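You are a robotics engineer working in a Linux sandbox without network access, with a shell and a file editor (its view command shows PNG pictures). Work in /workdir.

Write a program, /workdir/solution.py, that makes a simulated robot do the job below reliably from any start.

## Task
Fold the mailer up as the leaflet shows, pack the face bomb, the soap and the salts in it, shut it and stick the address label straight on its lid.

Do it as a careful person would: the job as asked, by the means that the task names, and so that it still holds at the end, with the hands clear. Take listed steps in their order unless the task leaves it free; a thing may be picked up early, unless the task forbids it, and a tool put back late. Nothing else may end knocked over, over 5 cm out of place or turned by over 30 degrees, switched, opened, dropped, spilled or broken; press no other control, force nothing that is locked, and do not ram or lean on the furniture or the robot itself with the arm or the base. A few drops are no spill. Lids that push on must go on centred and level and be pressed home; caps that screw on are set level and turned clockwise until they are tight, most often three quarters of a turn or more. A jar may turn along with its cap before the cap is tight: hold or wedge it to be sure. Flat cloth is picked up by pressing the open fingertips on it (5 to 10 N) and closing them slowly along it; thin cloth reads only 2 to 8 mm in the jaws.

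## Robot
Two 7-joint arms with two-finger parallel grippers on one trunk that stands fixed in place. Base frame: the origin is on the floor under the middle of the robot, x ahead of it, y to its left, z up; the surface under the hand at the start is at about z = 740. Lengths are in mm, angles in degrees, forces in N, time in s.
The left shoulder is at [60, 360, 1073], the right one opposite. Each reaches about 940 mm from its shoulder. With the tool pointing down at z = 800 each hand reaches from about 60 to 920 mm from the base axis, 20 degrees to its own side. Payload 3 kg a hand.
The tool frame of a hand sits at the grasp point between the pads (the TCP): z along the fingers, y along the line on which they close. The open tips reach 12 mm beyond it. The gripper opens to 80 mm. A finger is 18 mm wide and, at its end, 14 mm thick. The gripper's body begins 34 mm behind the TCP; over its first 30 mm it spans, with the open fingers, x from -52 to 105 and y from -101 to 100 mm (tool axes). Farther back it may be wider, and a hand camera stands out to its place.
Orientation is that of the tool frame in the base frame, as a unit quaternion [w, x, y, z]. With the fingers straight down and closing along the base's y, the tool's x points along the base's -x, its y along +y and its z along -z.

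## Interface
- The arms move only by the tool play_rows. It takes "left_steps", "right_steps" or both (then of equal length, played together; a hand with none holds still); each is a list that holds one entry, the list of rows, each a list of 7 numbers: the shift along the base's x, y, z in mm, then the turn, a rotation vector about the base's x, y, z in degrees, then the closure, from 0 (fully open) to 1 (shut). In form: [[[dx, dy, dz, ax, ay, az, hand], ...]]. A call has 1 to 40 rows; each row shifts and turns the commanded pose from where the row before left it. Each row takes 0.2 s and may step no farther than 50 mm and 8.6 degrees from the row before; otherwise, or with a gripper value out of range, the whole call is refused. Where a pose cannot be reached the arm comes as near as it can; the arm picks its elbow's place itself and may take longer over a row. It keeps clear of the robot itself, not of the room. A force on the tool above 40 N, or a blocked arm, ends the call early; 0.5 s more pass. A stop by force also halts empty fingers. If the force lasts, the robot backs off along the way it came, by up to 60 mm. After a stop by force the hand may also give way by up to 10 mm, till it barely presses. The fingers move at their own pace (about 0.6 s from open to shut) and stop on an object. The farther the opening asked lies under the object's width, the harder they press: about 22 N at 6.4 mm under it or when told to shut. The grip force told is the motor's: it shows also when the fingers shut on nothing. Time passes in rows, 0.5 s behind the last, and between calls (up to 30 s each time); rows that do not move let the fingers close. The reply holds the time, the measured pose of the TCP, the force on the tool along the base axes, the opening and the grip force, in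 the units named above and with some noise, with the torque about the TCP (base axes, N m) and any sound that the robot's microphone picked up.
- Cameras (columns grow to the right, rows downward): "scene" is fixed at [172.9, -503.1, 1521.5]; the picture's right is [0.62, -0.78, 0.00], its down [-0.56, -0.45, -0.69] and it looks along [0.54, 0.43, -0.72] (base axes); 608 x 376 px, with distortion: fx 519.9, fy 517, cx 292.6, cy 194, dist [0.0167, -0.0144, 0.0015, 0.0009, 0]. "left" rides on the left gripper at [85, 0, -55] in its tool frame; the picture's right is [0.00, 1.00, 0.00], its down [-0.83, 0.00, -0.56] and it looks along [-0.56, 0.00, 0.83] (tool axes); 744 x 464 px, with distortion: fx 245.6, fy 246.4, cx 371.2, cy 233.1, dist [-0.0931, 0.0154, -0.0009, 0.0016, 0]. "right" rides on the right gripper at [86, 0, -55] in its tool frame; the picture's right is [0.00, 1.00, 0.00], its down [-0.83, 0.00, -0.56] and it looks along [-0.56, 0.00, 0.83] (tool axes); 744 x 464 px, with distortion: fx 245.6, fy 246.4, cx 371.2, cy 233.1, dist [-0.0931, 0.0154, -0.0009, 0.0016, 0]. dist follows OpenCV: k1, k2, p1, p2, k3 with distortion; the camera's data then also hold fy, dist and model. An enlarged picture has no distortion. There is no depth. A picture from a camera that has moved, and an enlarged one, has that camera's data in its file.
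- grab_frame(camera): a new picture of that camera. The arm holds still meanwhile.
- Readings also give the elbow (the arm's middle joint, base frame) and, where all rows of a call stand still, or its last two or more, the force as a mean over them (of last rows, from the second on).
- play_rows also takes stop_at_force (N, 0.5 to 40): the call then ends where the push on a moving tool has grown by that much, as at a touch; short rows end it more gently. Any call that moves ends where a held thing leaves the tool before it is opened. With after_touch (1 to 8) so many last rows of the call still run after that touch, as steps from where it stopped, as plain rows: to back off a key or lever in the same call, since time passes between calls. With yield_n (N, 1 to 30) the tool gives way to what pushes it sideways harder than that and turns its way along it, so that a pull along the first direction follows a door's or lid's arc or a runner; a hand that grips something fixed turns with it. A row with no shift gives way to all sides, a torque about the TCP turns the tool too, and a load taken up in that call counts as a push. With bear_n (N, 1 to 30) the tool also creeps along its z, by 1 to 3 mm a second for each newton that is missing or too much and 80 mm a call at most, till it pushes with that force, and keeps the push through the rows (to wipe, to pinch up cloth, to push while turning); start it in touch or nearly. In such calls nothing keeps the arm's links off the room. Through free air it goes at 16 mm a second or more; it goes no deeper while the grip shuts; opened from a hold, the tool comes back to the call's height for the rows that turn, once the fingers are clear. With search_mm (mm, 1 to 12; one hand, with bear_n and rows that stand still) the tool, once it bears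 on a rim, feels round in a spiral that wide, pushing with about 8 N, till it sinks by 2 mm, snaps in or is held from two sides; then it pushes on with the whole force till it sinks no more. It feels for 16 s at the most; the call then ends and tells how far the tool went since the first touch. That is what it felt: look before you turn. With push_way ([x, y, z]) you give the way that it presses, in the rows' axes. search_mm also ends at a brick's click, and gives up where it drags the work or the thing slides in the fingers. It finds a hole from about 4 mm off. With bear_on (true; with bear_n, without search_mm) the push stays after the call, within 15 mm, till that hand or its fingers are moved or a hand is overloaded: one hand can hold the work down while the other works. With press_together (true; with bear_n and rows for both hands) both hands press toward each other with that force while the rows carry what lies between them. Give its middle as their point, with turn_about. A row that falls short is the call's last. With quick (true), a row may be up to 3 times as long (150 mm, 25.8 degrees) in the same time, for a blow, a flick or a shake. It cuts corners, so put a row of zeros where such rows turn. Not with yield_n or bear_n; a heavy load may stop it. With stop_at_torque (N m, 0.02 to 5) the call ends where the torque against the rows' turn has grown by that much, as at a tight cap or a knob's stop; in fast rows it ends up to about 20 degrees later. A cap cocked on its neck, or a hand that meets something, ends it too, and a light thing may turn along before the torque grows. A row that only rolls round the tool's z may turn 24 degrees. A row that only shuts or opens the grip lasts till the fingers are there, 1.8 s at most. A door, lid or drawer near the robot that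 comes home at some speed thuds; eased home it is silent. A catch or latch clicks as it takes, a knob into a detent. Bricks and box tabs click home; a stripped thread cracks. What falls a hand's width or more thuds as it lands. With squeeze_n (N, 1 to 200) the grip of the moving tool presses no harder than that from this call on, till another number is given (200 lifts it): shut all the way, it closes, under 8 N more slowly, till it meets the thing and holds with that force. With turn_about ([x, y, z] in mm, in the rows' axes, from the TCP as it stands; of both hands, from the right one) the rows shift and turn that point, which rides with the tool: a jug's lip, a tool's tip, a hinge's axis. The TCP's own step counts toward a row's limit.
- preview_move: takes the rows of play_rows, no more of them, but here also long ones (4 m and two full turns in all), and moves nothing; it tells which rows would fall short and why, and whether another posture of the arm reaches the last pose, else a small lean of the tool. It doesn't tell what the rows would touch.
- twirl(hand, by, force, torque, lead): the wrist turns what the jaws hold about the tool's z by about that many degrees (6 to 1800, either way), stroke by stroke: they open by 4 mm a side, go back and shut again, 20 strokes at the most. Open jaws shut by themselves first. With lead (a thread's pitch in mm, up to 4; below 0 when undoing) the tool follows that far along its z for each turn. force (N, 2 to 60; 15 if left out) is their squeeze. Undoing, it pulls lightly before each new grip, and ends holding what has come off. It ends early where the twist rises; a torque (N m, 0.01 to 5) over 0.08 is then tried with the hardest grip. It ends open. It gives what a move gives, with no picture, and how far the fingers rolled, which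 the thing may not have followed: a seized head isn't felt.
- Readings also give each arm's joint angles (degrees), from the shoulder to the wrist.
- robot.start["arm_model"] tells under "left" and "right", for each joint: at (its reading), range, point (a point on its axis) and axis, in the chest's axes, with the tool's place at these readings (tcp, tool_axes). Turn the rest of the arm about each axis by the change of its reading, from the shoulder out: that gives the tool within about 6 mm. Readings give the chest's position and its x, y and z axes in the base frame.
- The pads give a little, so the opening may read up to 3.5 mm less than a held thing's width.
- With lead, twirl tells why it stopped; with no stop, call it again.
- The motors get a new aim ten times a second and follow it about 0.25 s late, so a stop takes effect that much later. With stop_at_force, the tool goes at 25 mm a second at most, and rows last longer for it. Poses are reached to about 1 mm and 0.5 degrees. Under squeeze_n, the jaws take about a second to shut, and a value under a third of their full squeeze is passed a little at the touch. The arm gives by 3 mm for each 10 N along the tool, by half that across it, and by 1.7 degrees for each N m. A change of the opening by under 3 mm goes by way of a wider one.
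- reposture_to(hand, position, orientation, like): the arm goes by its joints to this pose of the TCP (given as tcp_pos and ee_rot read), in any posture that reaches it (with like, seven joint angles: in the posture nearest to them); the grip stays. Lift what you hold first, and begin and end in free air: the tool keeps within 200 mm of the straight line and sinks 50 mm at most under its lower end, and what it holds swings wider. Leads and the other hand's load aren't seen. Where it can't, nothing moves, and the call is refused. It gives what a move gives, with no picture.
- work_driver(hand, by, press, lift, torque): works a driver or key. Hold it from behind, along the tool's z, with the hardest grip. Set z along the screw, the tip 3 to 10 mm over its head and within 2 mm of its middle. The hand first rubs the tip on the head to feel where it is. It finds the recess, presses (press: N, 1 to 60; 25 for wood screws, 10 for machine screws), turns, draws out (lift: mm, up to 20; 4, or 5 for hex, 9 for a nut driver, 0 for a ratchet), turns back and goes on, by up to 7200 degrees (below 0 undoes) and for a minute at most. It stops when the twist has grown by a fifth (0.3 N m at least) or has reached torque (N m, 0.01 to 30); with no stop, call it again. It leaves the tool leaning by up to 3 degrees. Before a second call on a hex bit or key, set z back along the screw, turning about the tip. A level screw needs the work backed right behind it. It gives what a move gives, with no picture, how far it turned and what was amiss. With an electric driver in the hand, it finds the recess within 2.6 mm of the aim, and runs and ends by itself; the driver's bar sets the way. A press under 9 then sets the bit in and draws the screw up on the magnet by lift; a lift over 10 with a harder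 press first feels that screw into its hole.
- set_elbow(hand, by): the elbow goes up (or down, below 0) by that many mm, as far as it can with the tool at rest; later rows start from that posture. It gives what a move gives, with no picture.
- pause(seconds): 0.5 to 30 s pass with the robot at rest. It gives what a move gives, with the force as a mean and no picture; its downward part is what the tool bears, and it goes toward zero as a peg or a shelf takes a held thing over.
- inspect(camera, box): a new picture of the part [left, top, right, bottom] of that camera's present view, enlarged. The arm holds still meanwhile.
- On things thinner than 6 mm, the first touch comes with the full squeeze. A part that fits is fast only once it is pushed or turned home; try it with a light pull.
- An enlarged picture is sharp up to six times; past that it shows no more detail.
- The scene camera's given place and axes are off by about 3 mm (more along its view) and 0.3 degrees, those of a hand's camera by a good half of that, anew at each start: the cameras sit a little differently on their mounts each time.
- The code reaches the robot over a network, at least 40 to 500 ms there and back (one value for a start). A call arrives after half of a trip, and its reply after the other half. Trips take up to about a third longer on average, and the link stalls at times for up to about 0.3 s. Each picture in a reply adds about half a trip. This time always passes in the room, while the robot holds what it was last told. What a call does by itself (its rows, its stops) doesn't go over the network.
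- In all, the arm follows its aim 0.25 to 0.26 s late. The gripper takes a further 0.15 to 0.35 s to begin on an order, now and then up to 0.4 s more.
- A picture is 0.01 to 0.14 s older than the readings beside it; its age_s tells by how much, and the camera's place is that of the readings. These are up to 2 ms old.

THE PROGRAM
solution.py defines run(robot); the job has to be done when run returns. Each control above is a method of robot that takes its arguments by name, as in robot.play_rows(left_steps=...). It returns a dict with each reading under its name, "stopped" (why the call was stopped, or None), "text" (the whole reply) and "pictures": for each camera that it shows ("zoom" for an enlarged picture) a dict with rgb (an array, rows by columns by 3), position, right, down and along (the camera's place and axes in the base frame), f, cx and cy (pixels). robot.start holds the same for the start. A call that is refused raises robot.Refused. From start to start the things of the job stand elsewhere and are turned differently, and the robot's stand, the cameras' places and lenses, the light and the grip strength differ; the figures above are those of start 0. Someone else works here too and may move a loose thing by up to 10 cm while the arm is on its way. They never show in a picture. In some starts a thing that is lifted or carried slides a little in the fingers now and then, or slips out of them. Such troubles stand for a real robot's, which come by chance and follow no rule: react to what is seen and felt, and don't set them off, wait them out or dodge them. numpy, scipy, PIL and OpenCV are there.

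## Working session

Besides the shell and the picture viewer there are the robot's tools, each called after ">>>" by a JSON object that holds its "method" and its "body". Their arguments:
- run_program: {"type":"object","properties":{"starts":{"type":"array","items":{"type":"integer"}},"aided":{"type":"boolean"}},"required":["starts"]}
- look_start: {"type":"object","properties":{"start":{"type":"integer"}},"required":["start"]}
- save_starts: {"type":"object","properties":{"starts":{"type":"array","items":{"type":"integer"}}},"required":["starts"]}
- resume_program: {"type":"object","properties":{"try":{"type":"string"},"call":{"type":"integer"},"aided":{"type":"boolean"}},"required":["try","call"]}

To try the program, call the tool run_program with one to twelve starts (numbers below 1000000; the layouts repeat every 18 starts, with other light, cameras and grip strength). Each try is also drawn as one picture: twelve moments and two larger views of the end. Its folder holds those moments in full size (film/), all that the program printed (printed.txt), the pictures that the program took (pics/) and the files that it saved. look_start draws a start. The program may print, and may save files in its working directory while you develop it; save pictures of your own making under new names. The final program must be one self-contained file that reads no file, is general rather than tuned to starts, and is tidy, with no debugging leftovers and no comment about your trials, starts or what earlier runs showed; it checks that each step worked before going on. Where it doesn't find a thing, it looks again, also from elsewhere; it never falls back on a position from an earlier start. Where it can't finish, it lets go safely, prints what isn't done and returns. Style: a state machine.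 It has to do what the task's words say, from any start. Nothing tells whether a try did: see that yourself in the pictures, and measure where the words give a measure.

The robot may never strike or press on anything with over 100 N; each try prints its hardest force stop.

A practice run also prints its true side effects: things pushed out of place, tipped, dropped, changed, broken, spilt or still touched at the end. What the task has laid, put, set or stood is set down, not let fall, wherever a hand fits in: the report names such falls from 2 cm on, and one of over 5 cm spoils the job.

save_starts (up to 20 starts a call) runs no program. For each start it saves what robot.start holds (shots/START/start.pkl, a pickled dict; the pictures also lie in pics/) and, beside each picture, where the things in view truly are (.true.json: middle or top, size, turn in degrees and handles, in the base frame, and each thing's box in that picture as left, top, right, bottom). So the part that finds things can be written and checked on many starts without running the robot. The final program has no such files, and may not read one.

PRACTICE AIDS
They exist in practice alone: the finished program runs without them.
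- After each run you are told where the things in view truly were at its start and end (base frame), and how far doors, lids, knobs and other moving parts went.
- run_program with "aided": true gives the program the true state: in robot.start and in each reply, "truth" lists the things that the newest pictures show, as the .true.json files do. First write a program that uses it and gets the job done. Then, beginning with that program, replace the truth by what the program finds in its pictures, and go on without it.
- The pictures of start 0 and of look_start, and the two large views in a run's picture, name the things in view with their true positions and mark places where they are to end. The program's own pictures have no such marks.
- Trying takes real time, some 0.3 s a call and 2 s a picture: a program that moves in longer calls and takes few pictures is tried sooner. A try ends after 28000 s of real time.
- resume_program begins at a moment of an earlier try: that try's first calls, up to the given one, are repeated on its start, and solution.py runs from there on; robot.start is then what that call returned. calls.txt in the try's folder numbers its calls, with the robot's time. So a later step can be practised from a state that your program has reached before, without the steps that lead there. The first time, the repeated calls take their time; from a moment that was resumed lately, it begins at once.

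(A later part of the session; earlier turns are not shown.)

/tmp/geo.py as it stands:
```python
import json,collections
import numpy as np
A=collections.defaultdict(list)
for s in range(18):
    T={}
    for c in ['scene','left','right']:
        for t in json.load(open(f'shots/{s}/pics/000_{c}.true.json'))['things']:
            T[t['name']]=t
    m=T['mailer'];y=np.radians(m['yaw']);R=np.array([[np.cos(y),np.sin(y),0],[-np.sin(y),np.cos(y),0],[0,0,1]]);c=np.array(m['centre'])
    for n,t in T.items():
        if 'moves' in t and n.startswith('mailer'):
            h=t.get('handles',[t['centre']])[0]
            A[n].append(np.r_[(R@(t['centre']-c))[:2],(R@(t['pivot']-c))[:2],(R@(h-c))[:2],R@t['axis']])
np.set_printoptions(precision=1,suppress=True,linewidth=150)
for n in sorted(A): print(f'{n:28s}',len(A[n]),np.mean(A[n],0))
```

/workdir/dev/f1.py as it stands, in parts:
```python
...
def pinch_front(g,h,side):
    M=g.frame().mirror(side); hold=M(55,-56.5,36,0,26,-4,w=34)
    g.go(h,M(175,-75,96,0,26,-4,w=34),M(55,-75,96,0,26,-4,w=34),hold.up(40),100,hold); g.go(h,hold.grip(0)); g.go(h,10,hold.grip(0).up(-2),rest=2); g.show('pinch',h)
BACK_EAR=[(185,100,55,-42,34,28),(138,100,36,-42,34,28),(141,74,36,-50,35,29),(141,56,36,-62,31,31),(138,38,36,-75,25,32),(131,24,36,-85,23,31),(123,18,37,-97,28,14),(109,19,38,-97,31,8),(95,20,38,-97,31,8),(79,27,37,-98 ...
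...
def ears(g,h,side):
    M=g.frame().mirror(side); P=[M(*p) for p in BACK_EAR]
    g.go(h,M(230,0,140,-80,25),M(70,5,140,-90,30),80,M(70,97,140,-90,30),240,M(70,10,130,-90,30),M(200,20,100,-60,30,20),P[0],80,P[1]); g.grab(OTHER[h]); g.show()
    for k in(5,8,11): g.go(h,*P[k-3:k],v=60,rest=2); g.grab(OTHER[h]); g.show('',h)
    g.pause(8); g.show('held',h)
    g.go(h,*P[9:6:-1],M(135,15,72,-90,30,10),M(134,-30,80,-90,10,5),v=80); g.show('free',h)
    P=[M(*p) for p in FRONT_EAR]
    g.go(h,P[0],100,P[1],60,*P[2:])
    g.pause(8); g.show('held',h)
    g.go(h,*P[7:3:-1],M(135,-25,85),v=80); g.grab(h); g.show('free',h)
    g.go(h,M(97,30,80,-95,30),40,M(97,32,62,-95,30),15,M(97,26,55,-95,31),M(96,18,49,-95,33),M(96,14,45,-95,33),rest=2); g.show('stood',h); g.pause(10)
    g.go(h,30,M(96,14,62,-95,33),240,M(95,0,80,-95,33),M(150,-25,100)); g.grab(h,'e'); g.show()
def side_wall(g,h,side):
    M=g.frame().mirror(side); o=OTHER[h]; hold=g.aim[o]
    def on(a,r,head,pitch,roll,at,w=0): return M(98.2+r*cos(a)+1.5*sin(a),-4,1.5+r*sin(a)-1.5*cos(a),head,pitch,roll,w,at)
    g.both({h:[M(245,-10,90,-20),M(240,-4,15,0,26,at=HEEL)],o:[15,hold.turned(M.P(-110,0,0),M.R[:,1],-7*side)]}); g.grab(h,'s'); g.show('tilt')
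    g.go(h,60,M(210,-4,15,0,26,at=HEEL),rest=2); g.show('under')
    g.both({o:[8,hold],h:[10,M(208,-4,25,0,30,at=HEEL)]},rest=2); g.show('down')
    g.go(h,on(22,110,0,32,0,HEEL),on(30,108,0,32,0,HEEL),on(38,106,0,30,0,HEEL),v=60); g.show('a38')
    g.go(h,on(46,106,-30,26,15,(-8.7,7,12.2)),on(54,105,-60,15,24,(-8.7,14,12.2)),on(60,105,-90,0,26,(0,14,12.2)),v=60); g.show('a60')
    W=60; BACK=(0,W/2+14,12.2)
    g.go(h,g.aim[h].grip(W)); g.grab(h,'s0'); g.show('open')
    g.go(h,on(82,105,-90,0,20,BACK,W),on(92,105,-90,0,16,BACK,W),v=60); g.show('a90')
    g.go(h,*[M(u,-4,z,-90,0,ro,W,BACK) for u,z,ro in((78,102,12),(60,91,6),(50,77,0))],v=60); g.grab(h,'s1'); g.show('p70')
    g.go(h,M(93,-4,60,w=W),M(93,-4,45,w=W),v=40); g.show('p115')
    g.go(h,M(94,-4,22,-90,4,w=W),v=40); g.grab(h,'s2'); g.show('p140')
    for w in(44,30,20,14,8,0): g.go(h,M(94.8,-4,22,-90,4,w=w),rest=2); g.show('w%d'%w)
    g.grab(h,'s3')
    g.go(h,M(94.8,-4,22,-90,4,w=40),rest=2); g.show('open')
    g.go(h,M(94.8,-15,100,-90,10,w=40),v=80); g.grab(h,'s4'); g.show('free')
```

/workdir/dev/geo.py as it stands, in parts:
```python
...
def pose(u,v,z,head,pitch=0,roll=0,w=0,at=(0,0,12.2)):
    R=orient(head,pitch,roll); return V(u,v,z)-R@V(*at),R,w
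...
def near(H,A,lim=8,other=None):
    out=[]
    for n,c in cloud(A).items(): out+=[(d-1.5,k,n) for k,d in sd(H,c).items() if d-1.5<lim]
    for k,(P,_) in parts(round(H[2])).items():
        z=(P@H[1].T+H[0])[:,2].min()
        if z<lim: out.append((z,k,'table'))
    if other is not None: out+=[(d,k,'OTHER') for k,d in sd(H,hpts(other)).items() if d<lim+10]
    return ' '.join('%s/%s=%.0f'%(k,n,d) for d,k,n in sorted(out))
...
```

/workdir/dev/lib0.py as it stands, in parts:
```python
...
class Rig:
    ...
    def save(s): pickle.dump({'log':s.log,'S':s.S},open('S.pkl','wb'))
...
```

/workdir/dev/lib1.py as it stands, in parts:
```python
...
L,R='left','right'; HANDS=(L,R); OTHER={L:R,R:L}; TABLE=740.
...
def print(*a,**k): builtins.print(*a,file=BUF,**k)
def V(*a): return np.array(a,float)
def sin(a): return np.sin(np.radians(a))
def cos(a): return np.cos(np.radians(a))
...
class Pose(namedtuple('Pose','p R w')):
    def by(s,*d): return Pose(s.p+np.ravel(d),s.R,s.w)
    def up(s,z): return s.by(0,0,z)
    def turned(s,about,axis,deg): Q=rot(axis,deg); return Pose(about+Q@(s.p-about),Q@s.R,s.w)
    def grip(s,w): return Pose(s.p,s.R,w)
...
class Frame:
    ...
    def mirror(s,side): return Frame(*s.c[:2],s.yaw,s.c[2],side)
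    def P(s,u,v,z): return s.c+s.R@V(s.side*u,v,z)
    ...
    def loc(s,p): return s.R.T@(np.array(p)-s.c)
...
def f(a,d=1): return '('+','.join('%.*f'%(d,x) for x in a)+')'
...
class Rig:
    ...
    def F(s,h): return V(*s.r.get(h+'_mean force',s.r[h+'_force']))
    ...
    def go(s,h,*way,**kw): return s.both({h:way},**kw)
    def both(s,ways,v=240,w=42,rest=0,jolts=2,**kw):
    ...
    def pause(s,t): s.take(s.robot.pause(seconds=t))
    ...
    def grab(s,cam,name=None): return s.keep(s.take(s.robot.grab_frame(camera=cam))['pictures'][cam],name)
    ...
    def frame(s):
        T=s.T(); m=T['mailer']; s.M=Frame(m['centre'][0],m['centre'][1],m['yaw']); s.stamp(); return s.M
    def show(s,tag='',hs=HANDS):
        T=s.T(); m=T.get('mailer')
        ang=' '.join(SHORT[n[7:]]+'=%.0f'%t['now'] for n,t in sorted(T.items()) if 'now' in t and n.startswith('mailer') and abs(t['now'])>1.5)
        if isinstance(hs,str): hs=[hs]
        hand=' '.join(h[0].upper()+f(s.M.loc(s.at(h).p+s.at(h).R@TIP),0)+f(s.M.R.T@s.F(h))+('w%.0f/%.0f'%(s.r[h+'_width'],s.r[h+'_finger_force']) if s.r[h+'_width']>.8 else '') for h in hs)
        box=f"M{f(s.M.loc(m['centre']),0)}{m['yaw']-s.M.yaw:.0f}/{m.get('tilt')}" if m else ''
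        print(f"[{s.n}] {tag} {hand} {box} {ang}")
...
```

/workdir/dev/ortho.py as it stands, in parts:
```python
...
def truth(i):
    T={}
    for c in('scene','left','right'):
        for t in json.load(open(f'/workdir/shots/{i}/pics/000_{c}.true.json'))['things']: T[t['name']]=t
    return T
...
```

```bash
cd /workdir; ./last 2 0.7 s s2 s3 s4 | sed 's/ feL=-11//; s/L(-5[^ ]* //'
```

```text
/workdir/runs/036_start17
[70] tilt L(-60,-55,44)(1.1,0.7,3.5)w3/41 R(246,-7,12)(-0.9,0.1,-0.1) M(-3,1,10)0/4 B=82 F=86 oL=3 tL=2 lid=11 beR=90 feR=92
[71] under L(-62,-56,42)(-4.6,-0.3,1.2)w3/41 R(219,-7,12)(4.7,0.7,0.2) M(-6,1,8)0/3 B=82 F=87 oL=3 lid=11 beR=90 feR=92 oR=2
[72] down R(216,-6,21)(3.6,-0.3,0.6) M(-2,1,1)0/0 B=82 F=87 lid=11 beR=90 feR=92 iR=9 oR=7 tR=9
[73] a38 R(190,-7,61)(2.7,-0.3,0.5) M(-2,1,1)0/0 B=82 F=87 beR=90 feR=92 iR=12 oR=27 tR=14
[74] a60 R(164,-7,86)(1.3,0.9,-0.8) M(-1,2,2)0/0 B=81 F=86 beR=90 feR=92 iR=5 oR=54 tR=7
[76] open R(164,-7,87)(0.8,-0.5,0.1)w60/0 M(-1,2,2)0/0 F=86 beR=90 feR=92 iR=5 oR=71 tR=7
[77] a90 R(138,-7,95)(0.4,0.2,1.3)w60/0 M(-1,1,2)0/0 F=86 beR=90 feR=92 iR=5 oR=88 tR=6
[79] p70 R(94,-6,79)(2.5,0.2,1.6)w60/0 M(-1,2,2)0/0 B=81 F=86 lid=11 beR=91 feR=93 iR=12 oR=91 tR=59
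[80] p115 R(93,-6,47)(-0.1,-0.9,3.2)w60/0 M(-1,2,1)0/0 B=82 F=86 lid=11 beR=90 feR=92 iR=50 oR=90 tR=70
[82] p140 R(93,-6,23)(-2.0,0.6,0.8)w60/1 M(-0,2,2)0/0 B=82 F=86 lid=11 beR=90 feR=92 iR=74 oR=90 tR=72
[83] w44 R(94,-7,22)(-1.1,-0.2,0.5)w44/1 M(-0,1,2)-1/0 B=82 F=86 lid=11 beR=89 feR=90 iR=83 oR=88 tR=72
[84] w30 R(93,-7,23)(-1.4,-0.1,0.2)w30/1 M(-0,1,2)-1/0 B=82 F=86 lid=11 beR=89 feR=90 iR=91 oR=89 tR=72
[85] w20 R(93,-6,22)(-1.8,-0.4,0.4)w20/0 M(-0,1,2)-1/0 B=82 F=86 lid=11 beR=89 feR=90 iR=97 oR=89 tR=72
[86] w14 R(94,-6,22)(0.0,0.2,0.7)w13/2 M(-0,1,2)0/0 B=82 F=86 lid=11 beR=90 feR=90 iR=106 oR=90 tR=69
[87] w8 R(95,-6,22)(2.4,0.9,0.5)w9/19 M(-0,1,2)0/0 B=82 F=86 lid=11 beR=90 feR=90 iR=111 oR=90 tR=69
[88] w0 R(95,-6,22)(2.9,1.1,0.4)w9/41 M(-0,1,2)0/0 B=82 F=86 lid=11 beR=90 feR=90 iR=112 oR=90 tR=68
[90] open R(93,-6,23)(0.3,-0.1,0.5)w40/0 M(-0,1,2)0/0 B=82 F=86 lid=11 beR=89 feR=89 iR=96 oR=88 tR=61
[92] free R(95,-18,100)(0.1,0.5,-0.7)w40/0 M(-0,1,2)-1/0 B=82 F=86 lid=11 beR=86 feR=89 iR=64 oR=51 tR=41
```

```bash
cd /workdir/dev; cat > m.py <<'E'
def main(g):
    M=g.M; h=R
    g.go(h,M(94.5,-4,22,-90,4,w=9.5),rest=2); g.grab(h); g.show('w',h)
    for z in(19,16,13,10,8):
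        g.go(h,M(94.5,-4,z,-90,4,w=9.5),v=8,rest=3); g.show('z%d'%z,h)
        if g.F(h)[2]>24: break
    g.grab(h,'s3'); g.pause(3); g.show('wait',h)
    g.go(h,M(94.5,-4,22,-90,4,w=9.5),v=10); g.show('up',h)
    g.go(h,M(94.8,-4,22,-90,4,w=40),rest=2); g.show('open',h)
    g.go(h,M(94.8,-15,100,-90,10,w=40),v=80); g.grab(h,'s4'); g.show('free')
E
./mk lib1.py f1.py m.py @36:86
```

```text
036_start17 86 233.5
```

>>> {"method": "resume_program", "body": {"try": "036_start17", "call": 86, "aided": true}}

```text
start 17: the program ran to its end; ended at 253 s after 13 calls; force stops 0; side effects: order box front is still touched; picture: runs/037_start17/film.png
truly, at the start (base frame, mm): mailer middle [548.0, -18.0, 741.0], turned -97.0 degrees; face bomb middle [472.0, 265.0, 756.0], turned -139.0 degrees; mailer inside top [552.0, -18.0, 743.0], turned -97.0 degrees; soap middle [556.0, 278.0, 754.0], turned -81.0 degrees; salts middle [640.0, 292.0, 755.0], turned -81.0 degrees; address label middle [600.0, -459.0, 815.0], turned -70.0 degrees; mailer right wall top middle [530.0, -177.0, 741.0], turned to 0.0 degrees (shut 90.0, open 0.0); mailer right inner wall middle [526.0, -208.0, 741.0], turned to 0.0 degrees (shut 90.0, open 0.0); mailer right outer wall middle [533.0, -144.0, 741.0], turned to -0.0 degrees (shut 90.0, open 0.0); mailer right front ear middle [453.0, -126.0, 741.0], turned to -0.0 degrees (shut 90.0, open 0.0); mailer right back ear middle [616.0, -145.0, 741.0], turned to 0.0 degrees (shut 90.0, open 0.0); mailer right lid wing middle [700.0, -144.0, 741.0], turned to 0.0 degrees (shut 90.0, open 0.0); mailer front wall middle [466.0, -8.0, 741.0], turned to 0.0 degrees (shut 90.0, open 0.0); mailer back wall middle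 [631.0, -27.0, 741.0], turned to -0.0 degrees (shut 90.0, open 0.0); order pan middle [556.0, 278.0, 745.0], turned -81.0 degrees; mailer lid middle [712.0, -37.0, 741.0], turned to -0.0 degrees (shut 90.0, open 0.0)
truly, at the end (base frame, mm): mailer middle [546.0, -18.0, 742.0], turned -94.0 degrees; mailer inside top [550.0, -18.0, 744.0], turned -94.0 degrees; address label middle [600.0, -459.0, 815.0], turned -70.0 degrees; mailer right wall top middle [539.0, -113.0, 801.0], turned to 78.6 degrees (shut 90.0, open 0.0); mailer left front ear middle [493.0, 104.0, 769.0], turned to -11.2 degrees (shut 90.0, open 0.0); mailer front wall middle [490.0, -14.0, 770.0], turned to 86.9 degrees (shut 90.0, open 0.0); mailer right lid wing middle [595.0, -129.0, 853.0], turned to -0.4 degrees (shut 90.0, open 0.0); mailer right inner wall middle [540.0, -109.0, 773.0], turned to 100.5 degrees (shut 90.0, open 0.0); mailer right front ear middle [508.0, -111.0, 771.0], turned to 89.5 degrees (shut 90.0, open 0.0); mailer right outer wall middle [539.0, -116.0, 771.0], turned to 89.6 degrees (shut 90.0, open 0.0); mailer right back ear middle [573.0, -115.0, 773.0], turned to 89.4 degrees (shut 90.0, open 0.0); mailer left outer wall middle [554.0, 110.0, 742.0], turned to 0.8 degrees (shut 90.0, open 0.0); mailer lid middle [602.0, -21.0, 853.0], turned to 10.9 degrees (shut 90.0, open 0.0); mailer left wall top middle [556.0, 142.0, 743.0], turned to 1.2 degrees (shut 90.0, open 0.0); mailer left back ear middle [610.0, 97.0, 770.0], turned to -0.6 degrees (shut 90.0, open 0.0); mailer back wall middle [603.0, -21.0, 772.0], turned to 83.1 degrees (shut 90.0, open 0.0)
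truly, parts that move: mailer right wall top turns from 90 (shut) to 0 (open) degrees: 0 at the start, 0 to 80 on the way, 78.6 at the end; mailer right inner wall turns from 90 (shut) to 0 (open) degrees: 0 at the start, 0 to 111.7 on the way, 100.5 at the end; mailer right outer wall turns from 90 (shut) to 0 (open) degrees: -0 at the start, -0 to 90.6 on the way, 89.6 at the end; mailer right front ear turns from 90 (shut) to 0 (open) degrees: -0 at the start, -0 to 92.9 on the way, 89.5 at the end; mailer right back ear turns from 90 (shut) to 0 (open) degrees: 0 at the start, 0 to 91.2 on the way, 89.4 at the end; mailer right lid wing turns from 90 (shut) to 0 (open) degrees: 0 at the start, -0.5 to 0 on the way, -0.4 at the end; mailer front wall turns from 90 (shut) to 0 (open) degrees: 0 at the start, 0 to 86.9 on the way, 86.9 at the end; mailer back wall turns from 90 (shut) to 0 (open) degrees: -0 at the start, -0 to 83.1 on the way, 83.1 at the end
```

```bash
cd /workdir; ./last 2 0.7 s3 s4 | sed 's/ feL=-11//; s/L(-5[^ ]* //'
```

```text
/workdir/runs/037_start17
[88] w R(95,-6,22)(0.6,0.5,0.2)w9/17 M(-0,2,2)0/0 B=82 F=86 lid=11 beR=90 feR=90 iR=112 oR=90 tR=68
[89] z19 R(94,-6,19)(1.1,-0.2,1.3)w9/2 M(-0,2,2)0/0 B=82 F=86 beR=90 feR=90 iR=111 oR=90 tR=68
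[90] z16 R(94,-6,18)(1.8,-1.2,4.0)w10/2 M(-0,2,1)0/0 B=82 F=86 beR=90 feR=90 iR=111 oR=90 tR=69
[91] z13 R(94,-6,18)(2.4,-2.7,9.2)w10/3 M(-0,2,1)0/0 B=82 F=86 beR=90 feR=90 iR=110 oR=90 tR=70
[92] z10 R(94,-6,17)(4.0,-5.1,15.8)w10/4 M(-1,2,1)0/0 B=82 F=86 beR=90 feR=90 iR=107 oR=90 tR=72
[93] z8 R(94,-5,17)(4.9,-6.7,20.5)w10/5 M(-1,2,1)0/0 B=83 F=86 beR=90 feR=90 iR=102 oR=90 tR=77
   > 95 heard: click, click
[95] wait R(94,-5,17)(4.6,-5.9,19.3)w10/5 M(-1,2,1)0/0 B=83 F=86 lid=11 beR=90 feR=90 iR=99 oR=90 tR=80
[96] up R(94,-6,21)(2.1,-0.1,-2.1)w10/2 M(-1,2,3)0/1 B=83 F=87 lid=11 beR=90 feR=90 iR=100 oR=90 tR=79
[97] open R(95,-5,22)(-0.1,0.2,-0.0)w40/0 M(-0,1,2)-1/1 B=83 F=87 lid=11 beR=89 feR=90 iR=100 oR=90 tR=79
[99] free R(95,-18,99)(0.8,0.3,-0.1)w40/0 M(1,1,2)-1/1 B=83 F=87 lid=11 beR=89 feR=90 iR=100 oR=90 tR=79
```

```bash
cd /workdir/dev
python3 - <<'E'
import json
from ortho import truth
T=truth(17)
for n in('face bomb','soap','salts','address label','order pan'): print(T[n])
print([ (n,t.get('centre'),t.get('size')) for n,t in T.items() if not n.startswith('mailer ') and n not in('face bomb','soap','salts','address label','order pan')])
for i in range(18):
    T=truth(i); print(i,*[(T[n]['centre'][:2],T[n].get('yaw')) if n in T else None for n in('face bomb','salts','address label')])
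E
```

```text
{'name': 'face bomb', 'centre': [472.0, 265.0, 756.0], 'size': [46.0, 46.0, 23.0], 'yaw': -139.0, 'tilt': 0, 'foot_top_z': [744.0, 767.0], 'box': [712, 95, 753, 138]}
{'name': 'soap', 'centre': [556.0, 278.0, 754.0], 'size': [44.0, 44.0, 20.0], 'yaw': -81.0, 'tilt': 0, 'foot_top_z': [744.0, 764.0], 'box': [676, 167, 727, 202]}
{'name': 'salts', 'centre': [640.0, 292.0, 755.0], 'size': [40.0, 60.0, 22.0], 'yaw': -81.0, 'tilt': 0, 'foot_top_z': [744.0, 766.0], 'box': [642, 213, 699, 256]}
{'name': 'address label', 'centre': [600.0, -459.0, 815.0], 'size': [60.0, 80.0, 0.0], 'yaw': -70.0, 'tilt': 0, 'foot_top_z': [814.0, 816.0], 'box': [101, 199, 182, 266]}
{'name': 'order pan', 'centre': [556.0, 278.0, 745.0], 'size': [115.0, 260.0, 11.0], 'yaw': -81.0, 'tilt': 0, 'foot_top_z': [740.0, 751.0], 'box': [614, 71, 754, 259]}
[('mailer', [548.0, -18.0, 741.0], [196.0, 108.0, 3.0])]
0 ([840.0, 215.0], 36.0) ([670.0, 203.0], 94.0) ([653.0, -374.0], -83.0)
1 ([532.0, 411.0], -154.0) ([701.0, 394.0], -96.0) ([618.0, -216.0], -73.0)
2 ([751.0, 298.0], 121.0) ([747.0, 128.0], 179.0) ([622.0, -423.0], -57.0)
3 ([619.0, 423.0], 99.0) ([552.0, 267.0], 157.0) ([654.0, -380.0], -117.0)
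4 ([866.0, 281.0], 34.0) ([696.0, 275.0], 92.0) ([679.0, -375.0], -57.0)
5 ([751.0, 243.0], 43.0) ([584.0, 211.0], 101.0) ([693.0, -411.0], -75.0)
6 ([431.0, 201.0], -147.0) ([601.0, 203.0], -89.0) ([633.0, -490.0], -119.0)
7 ([647.0, 221.0], 21.0) ([481.0, 254.0], 79.0) ([517.0, -415.0], -63.0)
8 ([444.0, 461.0], 155.0) ([536.0, 318.0], -147.0) ([574.0, -268.0], -117.0)
9 ([522.0, 294.0], -40.0) ([470.0, 455.0], 18.0) ([594.0, -341.0], -125.0)
10 ([715.0, 305.0], 40.0) ([547.0, 281.0], 98.0) ([576.0, -341.0], -57.0)
11 ([480.0, 522.0], 134.0) ([516.0, 356.0], -168.0) ([626.0, -299.0], -86.0)
12 ([535.0, 331.0], 130.0) ([560.0, 163.0], -172.0) ([655.0, -390.0], -110.0)
13 ([479.0, 166.0], -75.0) ([527.0, 329.0], -17.0) ([539.0, -499.0], -55.0)
14 ([635.0, 222.0], -29.0) ([553.0, 371.0], 29.0) ([636.0, -426.0], -115.0)
15 ([425.0, 352.0], -163.0) ([589.0, 307.0], -105.0) ([565.0, -329.0], -121.0)
16 ([809.0, 278.0], 23.0) ([641.0, 303.0], 81.0) ([626.0, -350.0], -111.0)
17 ([472.0, 265.0], -139.0) ([640.0, 292.0], -81.0) ([600.0, -459.0], -70.0)
```

```bash
cd /workdir/dev; cat > t.py <<'E'
from tch import *
A=dict(front=87,back=83,lid=11,**{k+s:v for s in'LR' for k,v in dict(fe=90,be=90,out=90,top=80).items()},inL=100,inR=100)
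for w in [(44,20,19,-90,14,-12,51),(44,20,21,-90,14,-12,51),(-44,20,21,-90,14,12,51),(44,20,23,-90,12,-12,51),(44,20,80,-90,14,-12,51),(-44,20,80,-90,14,12,51),(0,-14,17,-90,0,0,46),(0,-14,80,-90,0,0,46)]:
    print(w,near(pose(*w),A,8))
E
python3 t.py; cd ..; python3 -c "
from PIL import Image
ims=[Image.open('shots/%d/pics/000_left.png'%i) for i in(0,17)]
import json
o=Image.new('RGB',(1000,500))
for k,i in enumerate((6,17)):
    T={t['name']:t for t in json.load(open('shots/%d/pics/000_left.true.json'%i))['things']}; b=T['order pan']['box']; c=((b[0]+b[2])//2,(b[1]+b[3])//2)
    o.paste(Image.open('shots/%d/pics/000_left.png'%i).crop((c[0]-110,c[1]-110,c[0]+110,c[1]+110)).resize((500,500),3),(500*k,0))
o.save('pics/m.png')"
```

```text
(44, 20, 19, -90, 14, -12, 51) bbox/lid=0 stub/lid=1 f-1/inR=3 f-1/topR=3 f+1/base=5 stub/flap=6 body/topR=7 body/inR=7 f-1/beR=8
(44, 20, 21, -90, 14, -12, 51) bbox/lid=0 stub/lid=1 f-1/topR=3 f-1/inR=3 stub/flap=6 f+1/base=6
(-44, 20, 21, -90, 14, 12, 51) bbox/lid=0 f+1/topL=3 f+1/inL=3 stub/lid=4 stub/flap=6 f-1/base=6
(44, 20, 23, -90, 12, -12, 51) stub/lid=-2 bbox/lid=-2 stub/flap=1 f-1/topR=3 f-1/inR=3 f+1/base=8
(44, 20, 80, -90, 14, -12, 51) bbox/lid=-4 stub/flap=-2 bbox/flap=-1
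(-44, 20, 80, -90, 14, 12, 51) bbox/lid=-4 bbox/flap=-1 stub/flap=0
(0, -14, 17, -90, 0, 0, 46) body/topL=1 body/topR=1 body/inL=1 body/inR=1 body/outL=2 body/outR=2 body/feL=5 body/feR=5 stub/flap=5 stub/lid=6 l6/flap=7
(0, -14, 80, -90, 0, 0, 46) stub/flap=3
```

View /workdir/pics/m.png

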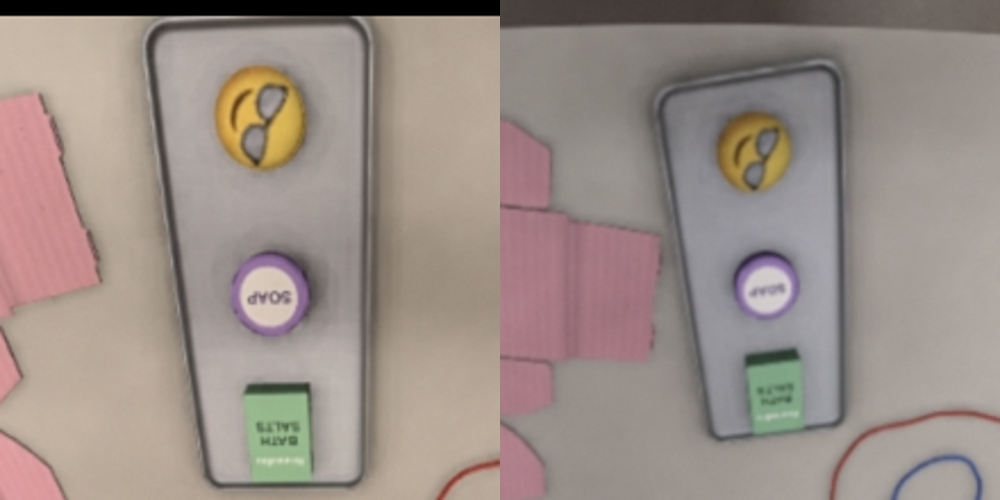

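```bash
cd /workdir/dev; python3 - <<'E'
s=open('f1.py').read()
a=s.index("def side_wall(")
s=s[:a]+'''def side_wall(g,h,side):
    M=g.frame().mirror(side); o=OTHER[h]; hold=g.aim[o]
    def on(a,r,head,pitch,roll,at,w=0): return M(98.2+r*cos(a)+1.5*sin(a),-4,1.5+r*sin(a)-1.5*cos(a),head,pitch,roll,w,at)
    g.both({h:[M(245,-10,90,-20),M(240,-4,15,0,26,at=HEEL)],o:[15,hold.turned(M.P(-110,0,0),M.R[:,1],-4*side).up(18)]}); g.grab(h,'s'+h); g.show('tilt')
    print('    inner z',g.T()['mailer %s inner wall'%h]['centre'][2]-740)
    g.go(h,60,M(212,-4,15,0,26,at=HEEL),rest=2); g.show('under')
    g.both({o:[20,hold],h:[10,M(210,-4,25,0,30,at=HEEL)]},rest=2); g.show('down')
    g.go(h,on(22,110,0,32,0,HEEL),on(30,108,0,32,0,HEEL),on(38,106,0,30,0,HEEL),on(46,106,-30,26,15,(-8.7,7,12.2)),on(54,105,-60,15,24,(-8.7,14,12.2)),on(60,105,-90,0,26,(0,14,12.2)),v=60); g.show('a60')
    W=60; BACK=(0,W/2+14,12.2)
    g.go(h,g.aim[h].grip(W),on(82,105,-90,0,20,BACK,W),on(92,105,-90,0,16,BACK,W),*[M(u,-4,z,-90,0,ro,W,BACK) for u,z,ro in((78,102,12),(60,91,6),(50,77,0))],
         40,M(93,0,60,w=W),M(93,2,45,w=W),M(94,4,24,-90,6,w=W),v=60); g.grab(h); g.show('p140')
    for w in(36,18,9.5): g.go(h,M(94.5,4,24,-90,6,w=w))
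    g.show('shut')
    g.go(h,8,M(94.5,2,9,-90,6,w=9.5),rest=3); g.show('press')
    for _ in range(2):
        g.go(h,g.aim[h].by((g.F(h)-V(0,0,24))/V(4,4,2.5)),v=8,rest=15); g.show('press')
    g.go(h,8,g.aim[h].up(10),g.aim[h].up(10).grip(30),80,M(94.8,-15,100,-90,10,w=30)); g.grab(h,'w'+h); g.show('free')
def unpinch(g,h,side):
    M=g.M.mirror(side); a=g.aim[h].grip(34)
    g.go(h,10,g.aim[h].up(2),a.up(2),100,a.up(40),240,M(100,-80,110,0,26,w=34),M(200,-70,130,-30,26))
def lid_back(g,h,side):
    M=g.frame().mirror(side)
    g.go(h,M(70,5,140,-90,30),80,M(70,125,140,-90,30),rest=10); g.show('back'); g.go(h,M(70,10,130,-90,30),M(200,-20,160)); g.grab(h); g.show()
'''
s=s.replace("g.go(h,M(175,-75,96,0,26,-4,w=34),M(55","g.go(h,M(150,-75,100,0,26,-4,w=34),M(55")
s=s.replace("for k in(5,8,11): g.go(h,*P[k-3:k],v=60,rest=2); g.grab(OTHER[h]); g.show('',h)","g.go(h,*P[2:],v=60)").replace("80,P[1]); g.grab(OTHER[h]); g.show()","80,P[1])")
open('f1.py','w').write(s)
E
cat > p1.py <<'E'
BASE=Frame(0,0,0)
def wrap(a,m=360): return (a+m/2)%m-m/2
# name: width, height, tip height over the foot, offset, place (u,v,pitch,roll)
GOODS={'face bomb':(46,4,0,(-44,12,8,12)),'soap':(44,6,0,(44,18,12,-12)),'salts':(40,12,-10,(-2,-14,0,0))}
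def pack(g,name):
    width,tip,off,(u,v,pitch,roll)=GOODS[name]; M=g.frame()
    g.go(L,BASE(540,240,200,180,w=80)); g.grab(L,'tray '+name); t=g.T()[name]; yaw=g.T()['order pan']['yaw']
    head=180+wrap(yaw+90-180,180); x,y,_=t['centre']; x-=off*cos(head); y-=off*sin(head)
    at=BASE(x,y,4+tip,head,pitch,w=width+18)
    g.go(L,at.up(80),100,at.up(20),40,at,at.grip(0),rest=1); g.show('grip',L)
    at=at.grip(0); g.go(L,60,at.up(20),200,at.up(90)); g.show('up',L)
    put=M(u,v,3+tip*cos(roll)+width/2*sin(abs(roll)),-90,pitch,roll)
    g.go(L,M(-160,-20,95,-90,pitch),M(u*.5,-10,95,-90,pitch),100,M(u*.8,v,60,-90,pitch,roll),60,put.up(14),v=200); g.show('above',L)
    g.go(L,put.up(-2),v=15,stop_at_force=3); g.show('down',L)
    a=g.aim[L].grip(g.r['left_width']+8); g.go(L,a,rest=1); g.show('open',L)
    g.go(L,40,a.by(M.R@V(-u*.1,-2,22)),100,M(u*.6,-10,80,-90,pitch,w=a.w),240,M(-20,-50,170,-90,10,w=80)); g.grab(L,'box '+name); g.show()
    for n in GOODS:
        if n in g.T(): print('    ',n,f(g.frame().loc(g.T()[n]['centre']),0),g.T()[n]['tilt'])
E
cat > m.py <<'E'
def main(g):
    side_wall(g,R,1); unpinch(g,L,-1); g.show(); pinch_front(g,R,1); ears(g,L,-1); side_wall(g,L,-1); lid_back(g,L,-1); unpinch(g,R,1)
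    g.go(R,g.M(280,-60,200))
    for n in GOODS: pack(g,n)
E
./mk lib1.py f1.py p1.py m.py @35:68
```

```text
035_start17 68 206.2
```

>>> {"method": "resume_program", "body": {"try": "035_start17", "call": 68, "aided": true}}

```text
start 17: the program ran to its end; ended at 428 s after 99 calls; force stops 0; side effects: none; picture: runs/038_start17/film.png
truly, at the start (base frame, mm): mailer middle [548.0, -18.0, 741.0], turned -97.0 degrees; face bomb middle [472.0, 265.0, 756.0], turned -139.0 degrees; mailer inside top [552.0, -18.0, 743.0], turned -97.0 degrees; soap middle [556.0, 278.0, 754.0], turned -81.0 degrees; salts middle [640.0, 292.0, 755.0], turned -81.0 degrees; address label middle [600.0, -459.0, 815.0], turned -70.0 degrees; mailer right wall top middle [530.0, -177.0, 741.0], turned to 0.0 degrees (shut 90.0, open 0.0); mailer right inner wall middle [526.0, -208.0, 741.0], turned to 0.0 degrees (shut 90.0, open 0.0); mailer right outer wall middle [533.0, -144.0, 741.0], turned to -0.0 degrees (shut 90.0, open 0.0); mailer right front ear middle [453.0, -126.0, 741.0], turned to -0.0 degrees (shut 90.0, open 0.0); mailer right back ear middle [616.0, -145.0, 741.0], turned to 0.0 degrees (shut 90.0, open 0.0); mailer right lid wing middle [700.0, -144.0, 741.0], turned to 0.0 degrees (shut 90.0, open 0.0); mailer front wall middle [466.0, -8.0, 741.0], turned to 0.0 degrees (shut 90.0, open 0.0); mailer back wall middle [631.0, -27.0, 741.0], turned to -0.0 degrees (shut 90.0, open 0.0); order pan middle [556.0, 278.0, 745.0], turned -81.0 degrees; mailer lid middle [712.0, -37.0, 741.0], turned to -0.0 degrees (shut 90.0, open 0.0)
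truly, at the end (base frame, mm): mailer middle [552.0, -21.0, 741.0], turned -93.0 degrees; face bomb middle [568.0, 28.0, 755.0], turned -153.0 degrees; mailer inside top [556.0, -21.0, 743.0], turned -93.0 degrees; soap middle [567.0, -66.0, 753.0], turned -95.0 degrees; salts middle [549.0, -20.0, 754.0], turned -93.0 degrees; address label middle [600.0, -459.0, 815.0], turned -70.0 degrees; mailer lid middle [630.0, -25.0, 849.0], turned to -13.8 degrees (shut 90.0, open 0.0); mailer left wall top middle [558.0, 74.0, 800.0], turned to 90.3 degrees (shut 90.0, open 0.0); mailer front wall middle [496.0, -18.0, 770.0], turned to 86.2 degrees (shut 90.0, open 0.0); mailer tuck flap middle [657.0, -27.0, 921.0], turned to -0.8 degrees (shut 90.0, open 0.0); mailer left front ear middle [525.0, 76.0, 771.0], turned to 89.4 degrees (shut 90.0, open 0.0); mailer left lid wing middle [636.0, 83.0, 849.0], turned to -0.2 degrees (shut 90.0, open 0.0); mailer left inner wall middle [557.0, 70.0, 771.0], turned to 89.0 degrees (shut 90.0, open 0.0); mailer left outer wall middle [558.0, 77.0, 771.0], turned to 89.5 degrees (shut 90.0, open 0.0); mailer right inner wall middle [546.0, -133.0, 799.0], turned to 69.8 degrees (shut 90.0, open 0.0); mailer back wall middle [609.0, -24.0, 771.0], turned to 83.9 degrees (shut 90.0, open 0.0)
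truly, parts that move: mailer right wall top turns from 90 (shut) to 0 (open) degrees: 0 at the start, 0 to 79.3 on the way, 45.4 at the end; mailer right inner wall turns from 90 (shut) to 0 (open) degrees: 0 at the start, 0 to 118.4 on the way, 69.8 at the end; mailer right outer wall turns from 90 (shut) to 0 (open) degrees: -0 at the start, -0 to 90.4 on the way, 45.8 at the end; mailer right front ear turns from 90 (shut) to 0 (open) degrees: -0 at the start, -0 to 91.9 on the way, 88.9 at the end; mailer right back ear turns from 90 (shut) to 0 (open) degrees: 0 at the start, 0 to 90.4 on the way, 85.8 at the end; mailer right lid wing turns from 90 (shut) to 0 (open) degrees: 0 at the start, -0.5 to 0 on the way, -0.4 at the end; mailer front wall turns from 90 (shut) to 0 (open) degrees: 0 at the start, 0 to 86.6 on the way, 86.2 at the end; mailer back wall turns from 90 (shut) to 0 (open) degrees: -0 at the start, -0 to 83.9 on the way, 83.9 at the end
```

```bash
cd /workdir; ./last 2 0.7 wright wleft | sed 's/ feL=-11//; s/L(-5[^ ]* //; s/R(5[3-7],-5[^ ]* //'
```

```text
/workdir/runs/038_start17
[70] tilt R(245,-7,12)(-0.9,0.1,0.2) M(0,0,18)0/9 B=80 F=79 oL=2 lid=11 beR=90 feR=92
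    inner z 32.0
[71] under R(219,-7,12)(2.4,0.3,-0.2) M(-1,-0,18)0/9 B=80 F=79 oL=2 lid=11 beR=90 feR=92
[72] down R(217,-7,21)(0.7,0.2,-0.2) M(0,0,2)-1/0 B=79 F=87 lid=11 beR=90 feR=92 iR=5 oR=11 tR=6
[73] a60 R(164,-6,87)(1.5,-0.8,-0.1) M(-1,2,2)0/0 B=78 F=86 lid=11 beR=90 feR=92 iR=4 oR=55 tR=6
[75] p140 R(93,2,25)(-1.4,1.3,-0.1)w61/1 M(-0,1,1)0/0 B=79 F=86 lid=11 beR=89 feR=92 iR=76 oR=88 tR=68
   STOP 78 stopped in row 1 (right hand): the held thing left the tool; the commanded pose is now the measured 
[78] jolt R(94,2,24)(-3.8,-0.6,-0.2)w11/11 M(-0,1,2)0/0 B=80 F=86 lid=11 beR=90 feR=90 iR=113 oR=90 tR=63
   STOP 80 stopped in row 1 (right hand): the held thing left the tool; the commanded pose is now the measured 
[80] jolt R(95,2,25)(-0.3,0.4,-0.8)w9/3 M(-0,1,2)0/0 B=81 F=86 lid=11 beR=90 feR=90 iR=118 oR=90 tR=61
[84] shut R(94,4,24)(-0.1,-0.8,2.2)w9/2 M(-0,2,2)0/0 B=81 F=86 lid=11 beR=90 feR=90 iR=118 oR=90 tR=61
[85] press R(95,3,19)(2.5,-3.3,22.1)w9/4 M(-0,2,1)0/0 B=82 F=86 lid=11 beR=90 feR=90 iR=113 oR=90 tR=66
[86] press R(94,3,18)(0.9,-2.1,23.4)w10/4 M(-0,2,1)0/0 B=82 F=86 lid=11 beR=90 feR=90 iR=108 oR=90 tR=71
[87] press R(94,4,17)(0.2,-1.5,21.4)w10/6 M(-1,2,1)0/0 B=83 F=86 lid=11 beR=90 feR=90 iR=101 oR=90 tR=79
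   STOP 88 stopped in row 5 (right hand): the held thing left the tool; the commanded pose is now the measured 
[88] jolt R(95,3,17)(-1.4,0.0,0.4)w10/3 M(-0,1,2)0/0 B=83 F=86 lid=11 beR=90 feR=90 iR=101 oR=90 tR=79
[92] free R(95,-14,99)(-0.3,-0.7,1.0)w30/0 M(-0,1,2)-1/0 B=83 F=86 lid=11 beR=89 feR=90 iR=103 oR=90 tR=76
[93]  L(-200,-70,129)(-0.2,0.2,0.1) R(95,-14,99)(1.1,-0.2,1.1)w30/0 M(-0,2,1)0/0 B=83 F=86 lid=11 beR=89 feR=90 iR=103 oR=90 tR=76
[96] pinch M(2,3,2)-2/0 B=83 F=86 lid=11 beR=90 feR=90 iR=104 oR=90 tR=76
[99] held L(-69,40,36)(-0.0,-0.5,0.1) M(1,0,2)0/0 B=82 F=86 beL=168 beR=90 feR=90 iR=106 oR=90 tR=73
[100] free L(-135,-29,81)(-0.3,0.3,-0.9) M(0,-1,2)0/0 B=82 F=86 beL=100 beR=90 feR=90 iR=106 oR=90 tR=73
[102] held L(-75,-29,24)(-0.2,0.6,0.2) M(0,-2,2)1/0 B=82 F=86 beL=100 feL=150 beR=90 feR=90 iR=106 oR=90 tR=73
[104] free L(-136,-24,86)(0.1,-0.3,-0.7) M(0,-1,2)1/0 F=86 beL=100 feL=88 beR=90 feR=90 iR=106 oR=90 tR=73
[105] stood L(-96,16,49)(-0.0,2.2,8.4) M(0,-1,1)1/0 F=86 beL=99 feL=88 feR=90 iR=107 oR=90 tR=72
[108]  L(-150,-24,100)(-0.8,0.6,1.6) M(0,-1,2)0/0 F=86 beL=98 feL=88 beR=90 feR=90 iR=107 oR=90 tR=72
[110] tilt L(-247,-4,11)(0.8,-0.0,2.0) R(58,-55,56)(-0.9,1.0,-0.5)w3/41 M(-0,1,22)0/6 F=82 beR=90 feR=90 iR=107 oR=90 tR=72
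    inner z 37.0
[111] under L(-220,-2,11)(-0.6,-0.6,2.8) R(58,-55,56)(0.1,0.1,-0.6)w3/41 M(1,0,22)0/6 F=82 beR=90 feR=90 iR=107 oR=90 tR=72
[112] down L(-218,-2,20)(-1.2,-0.1,-0.4) M(1,0,2)0/0 F=86 iL=5 oL=10 tL=6 beR=90 feR=90 iR=107 oR=90 tR=72
[113] a60 L(-165,-1,85)(-0.3,-0.4,-1.0) M(2,1,2)0/0 F=86 iL=5 oL=54 tL=6 beR=90 feR=90 iR=107 oR=90 tR=72
[115] p140 L(-94,6,23)(1.2,-0.5,0.6)w60/1 M(1,0,1)0/0 F=86 beL=90 feL=89 iL=47 oL=89 tL=98 feR=90 iR=107 oR=90 tR=72
   STOP 118 stopped in row 1 (left hand): the held thing left the tool; the commanded pose is now the measured o
[118] jolt L(-96,6,26)(2.6,-1.5,5.5)w9/10 M(-1,-0,2)0/0 F=86 beL=90 feL=90 iL=106 oL=90 tL=74 feR=90 iR=107 oR=90 tR=72
   > 120 heard: click, click
[121] shut L(-95,5,25)(-1.7,2.4,1.9)w10/3 M(0,-1,1)1/0 F=86 beL=90 feL=90 iL=100 oL=90 tL=80 feR=90 iR=107 oR=90 tR=72
   STOP 122 stopped in row 2 (left hand): the held thing left the tool; the commanded pose is now the measured o
[122] jolt L(-95,4,24)(0.4,0.2,0.3)w10/3 M(0,-1,2)1/0 F=86 beL=90 feL=90 iL=100 oL=90 tL=81 feR=90 iR=107 oR=90 tR=72
[125] press L(-95,4,16)(-3.6,-0.8,17.4)w10/3 M(0,-1,2)1/0 F=86 beL=90 feL=90 iL=93 oL=90 tL=87 beR=90 feR=90 iR=107 oR=90 tR=72
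   STOP 126 stopped in row 4 (left hand): the held thing left the tool; the commanded pose is now the measured o
[126] jolt L(-95,4,16)(-2.3,-1.8,22.5)w10/3 M(0,-1,2)1/0 F=86 beL=90 feL=90 iL=91 oL=90 tL=90 beR=90 feR=90 iR=107 oR=90 tR=72
[129] press L(-95,4,16)(-2.4,-0.4,21.5)w10/3 M(0,-1,2)0/0 F=86 beL=90 feL=89 iL=90 oL=90 tL=91 beR=90 feR=90 iR=107 oR=90 tR=72
   STOP 130 stopped in row 15 (left hand): the held thing left the tool; the commanded pose is now the measured 
[130] jolt L(-95,4,16)(-1.0,-2.2,24.0)w9/3 M(0,-1,2)0/0 F=86 beL=90 feL=89 iL=89 oL=90 tL=91 beR=90 feR=90 iR=107 oR=90 tR=72
[133] press L(-95,5,16)(-1.8,-2.1,23.8)w9/3 M(0,-1,1)0/0 F=86 beL=90 feL=90 iL=89 oL=90 tL=91 beR=90 feR=90 iR=107 oR=90 tR=72
[135] free L(-95,-15,100)(-0.3,1.2,-0.6)w30/0 M(-1,-1,2)1/0 F=86 feL=89 iL=89 oL=90 tL=90 feR=90 iR=107 oR=90 tR=72
[136] back L(-71,125,141)(0.2,-2.2,-0.1) M(2,3,2)-2/0 B=84 F=85 lid=-32 beR=89 feR=89 iR=92 oR=86 tR=47
[138]  L(-200,-20,160)(0.1,0.5,0.2) M(1,0,2)-1/0 B=84 F=86 tL=90 beR=89 feR=89 iR=91 oR=86 tR=48
[143] grip L(-260,-91,8)(0.2,0.2,0.1)w44/41 M(0,0,1)0/0 beL=89 feL=89 iL=89 oL=90 tL=90 iR=70 tR=45
[144] up L(-260,-91,97)(-0.7,-0.4,0.2)w44/42 M(0,0,1)0/0 beL=89 feL=89 iL=89 oL=90 tL=90 iR=70 tR=45
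[145] above L(-45,13,25)(-0.1,0.7,-0.8)w44/41 M(0,0,1)0/0 B=84 F=86 beL=89 feL=89 iL=89 oL=90 tL=90 lid=-14 beR=86
   STOP 146 stopped in row 6 (left hand): the force on the tool changed by as much as was asked; the commanded p
[146] down L(-45,13,11)(0.5,-0.1,1.3)w44/41 M(0,0,1)0/0 B=84 F=86 beL=89 feL=89 iL=89 oL=90 tL=90 lid=-14 beR=86
[147] open L(-44,13,12)(0.8,0.0,2.3)w52/0 M(-2,-0,1)0/0 B=84 F=86 beL=89 feL=89 iL=89 oL=90 tL=90 lid=-14 beR=86
[149]  L(-20,-50,170)(0.2,-0.4,-0.8)w80/0 R(275,-68,199)(0.3,0.9,-0.7) M(-2,-0,1)0/0 B=84 F=86 feL=89 iL=89 oL=90 tL=90 lid=-14 iR=70
     face bomb (-46,12,15) 0
     soap (-272,-8,14) 0
     salts (-287,75,15) 0
[152] grip L(-273,-8,10)(0.0,-0.2,0.1)w41/40 M(0,0,1)0/0 beL=89 feL=89 iL=89 oL=90 tL=90 iR=70 tR=45
[153] up L(-272,-9,98)(-0.1,1.0,-1.3)w41/41 M(0,0,1)0/0 beL=89 feL=89 iL=89 oL=90 tL=90 iR=70 tR=45
[154] above L(44,18,27)(0.3,-0.2,0.5)w41/40 M(0,0,1)0/0 B=84 F=86 iL=89 lid=-14 beR=86 feR=89 iR=70 oR=49 tR=45
   STOP 155 stopped in row 6 (left hand): the force on the tool changed by as much as was asked; the commanded p
[155] down L(44,18,13)(-0.1,-0.1,0.0)w41/41 M(-0,1,1)0/0 B=84 F=86 iL=89 lid=-14 beR=86 feR=89 iR=74 oR=47 tR=46
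[156] open L(44,18,13)(-0.0,-0.0,0.3)w49/0 M(1,1,1)0/0 B=84 F=86 iL=89 lid=-14 beR=86 feR=89 iR=74 oR=46 tR=46
[158]  L(-20,-50,168)(0.5,0.3,-0.2)w80/0 R(276,-69,199)(-0.2,-0.9,0.5) M(1,1,1)0/0 B=84 F=86 feL=89 iL=89 oL=90 tL=90 lid=-14 iR=70
     face bomb (-46,12,15) 0
     soap (44,17,13) 0
     salts (-288,74,15) 0
[161] grip L(-286,64,14)(-0.3,-0.3,0.1)w39/41 M(0,0,1)0/0 beL=89 feL=89 iL=89 oL=90 tL=90 iR=70 tR=45
[162] up L(-287,65,105)(1.1,-0.0,-0.4)w39/41 M(0,0,1)0/0 beL=89 feL=89 iL=89 oL=90 tL=90 iR=70 tR=45
[163] above L(-1,-15,27)(0.1,1.0,0.1)w39/41 M(0,0,1)0/0 B=84 F=86 beL=89 feL=89 iL=89 oL=90 tL=90 beR=86 feR=89 iR=70
   STOP 164 stopped in row 5 (left hand): the force on the tool changed by as much as was asked; the commanded p
[164] down L(-1,-14,19)(0.6,0.1,0.0)w39/41 M(0,0,1)0/0 B=84 F=86 beL=89 feL=89 iL=89 oL=90 tL=90 beR=86 feR=89 iR=73
[165] open L(-1,-14,19)(-0.0,-0.1,0.2)w47/0 M(0,0,1)0/0 B=84 F=86 beL=89 feL=89 iL=89 oL=90 tL=90 beR=86 feR=89 iR=73
[167]  L(-20,-50,171)(0.4,0.0,-0.1)w80/0 R(276,-69,199)(0.7,1.2,-0.3) M(0,0,1)0/0 B=84 F=86 feL=89 iL=89 oL=90 tL=90 lid=-14 iR=70
     face bomb (-50,13,15) 0
     soap (44,17,13) 0
     salts (-1,-3,14) 0
```

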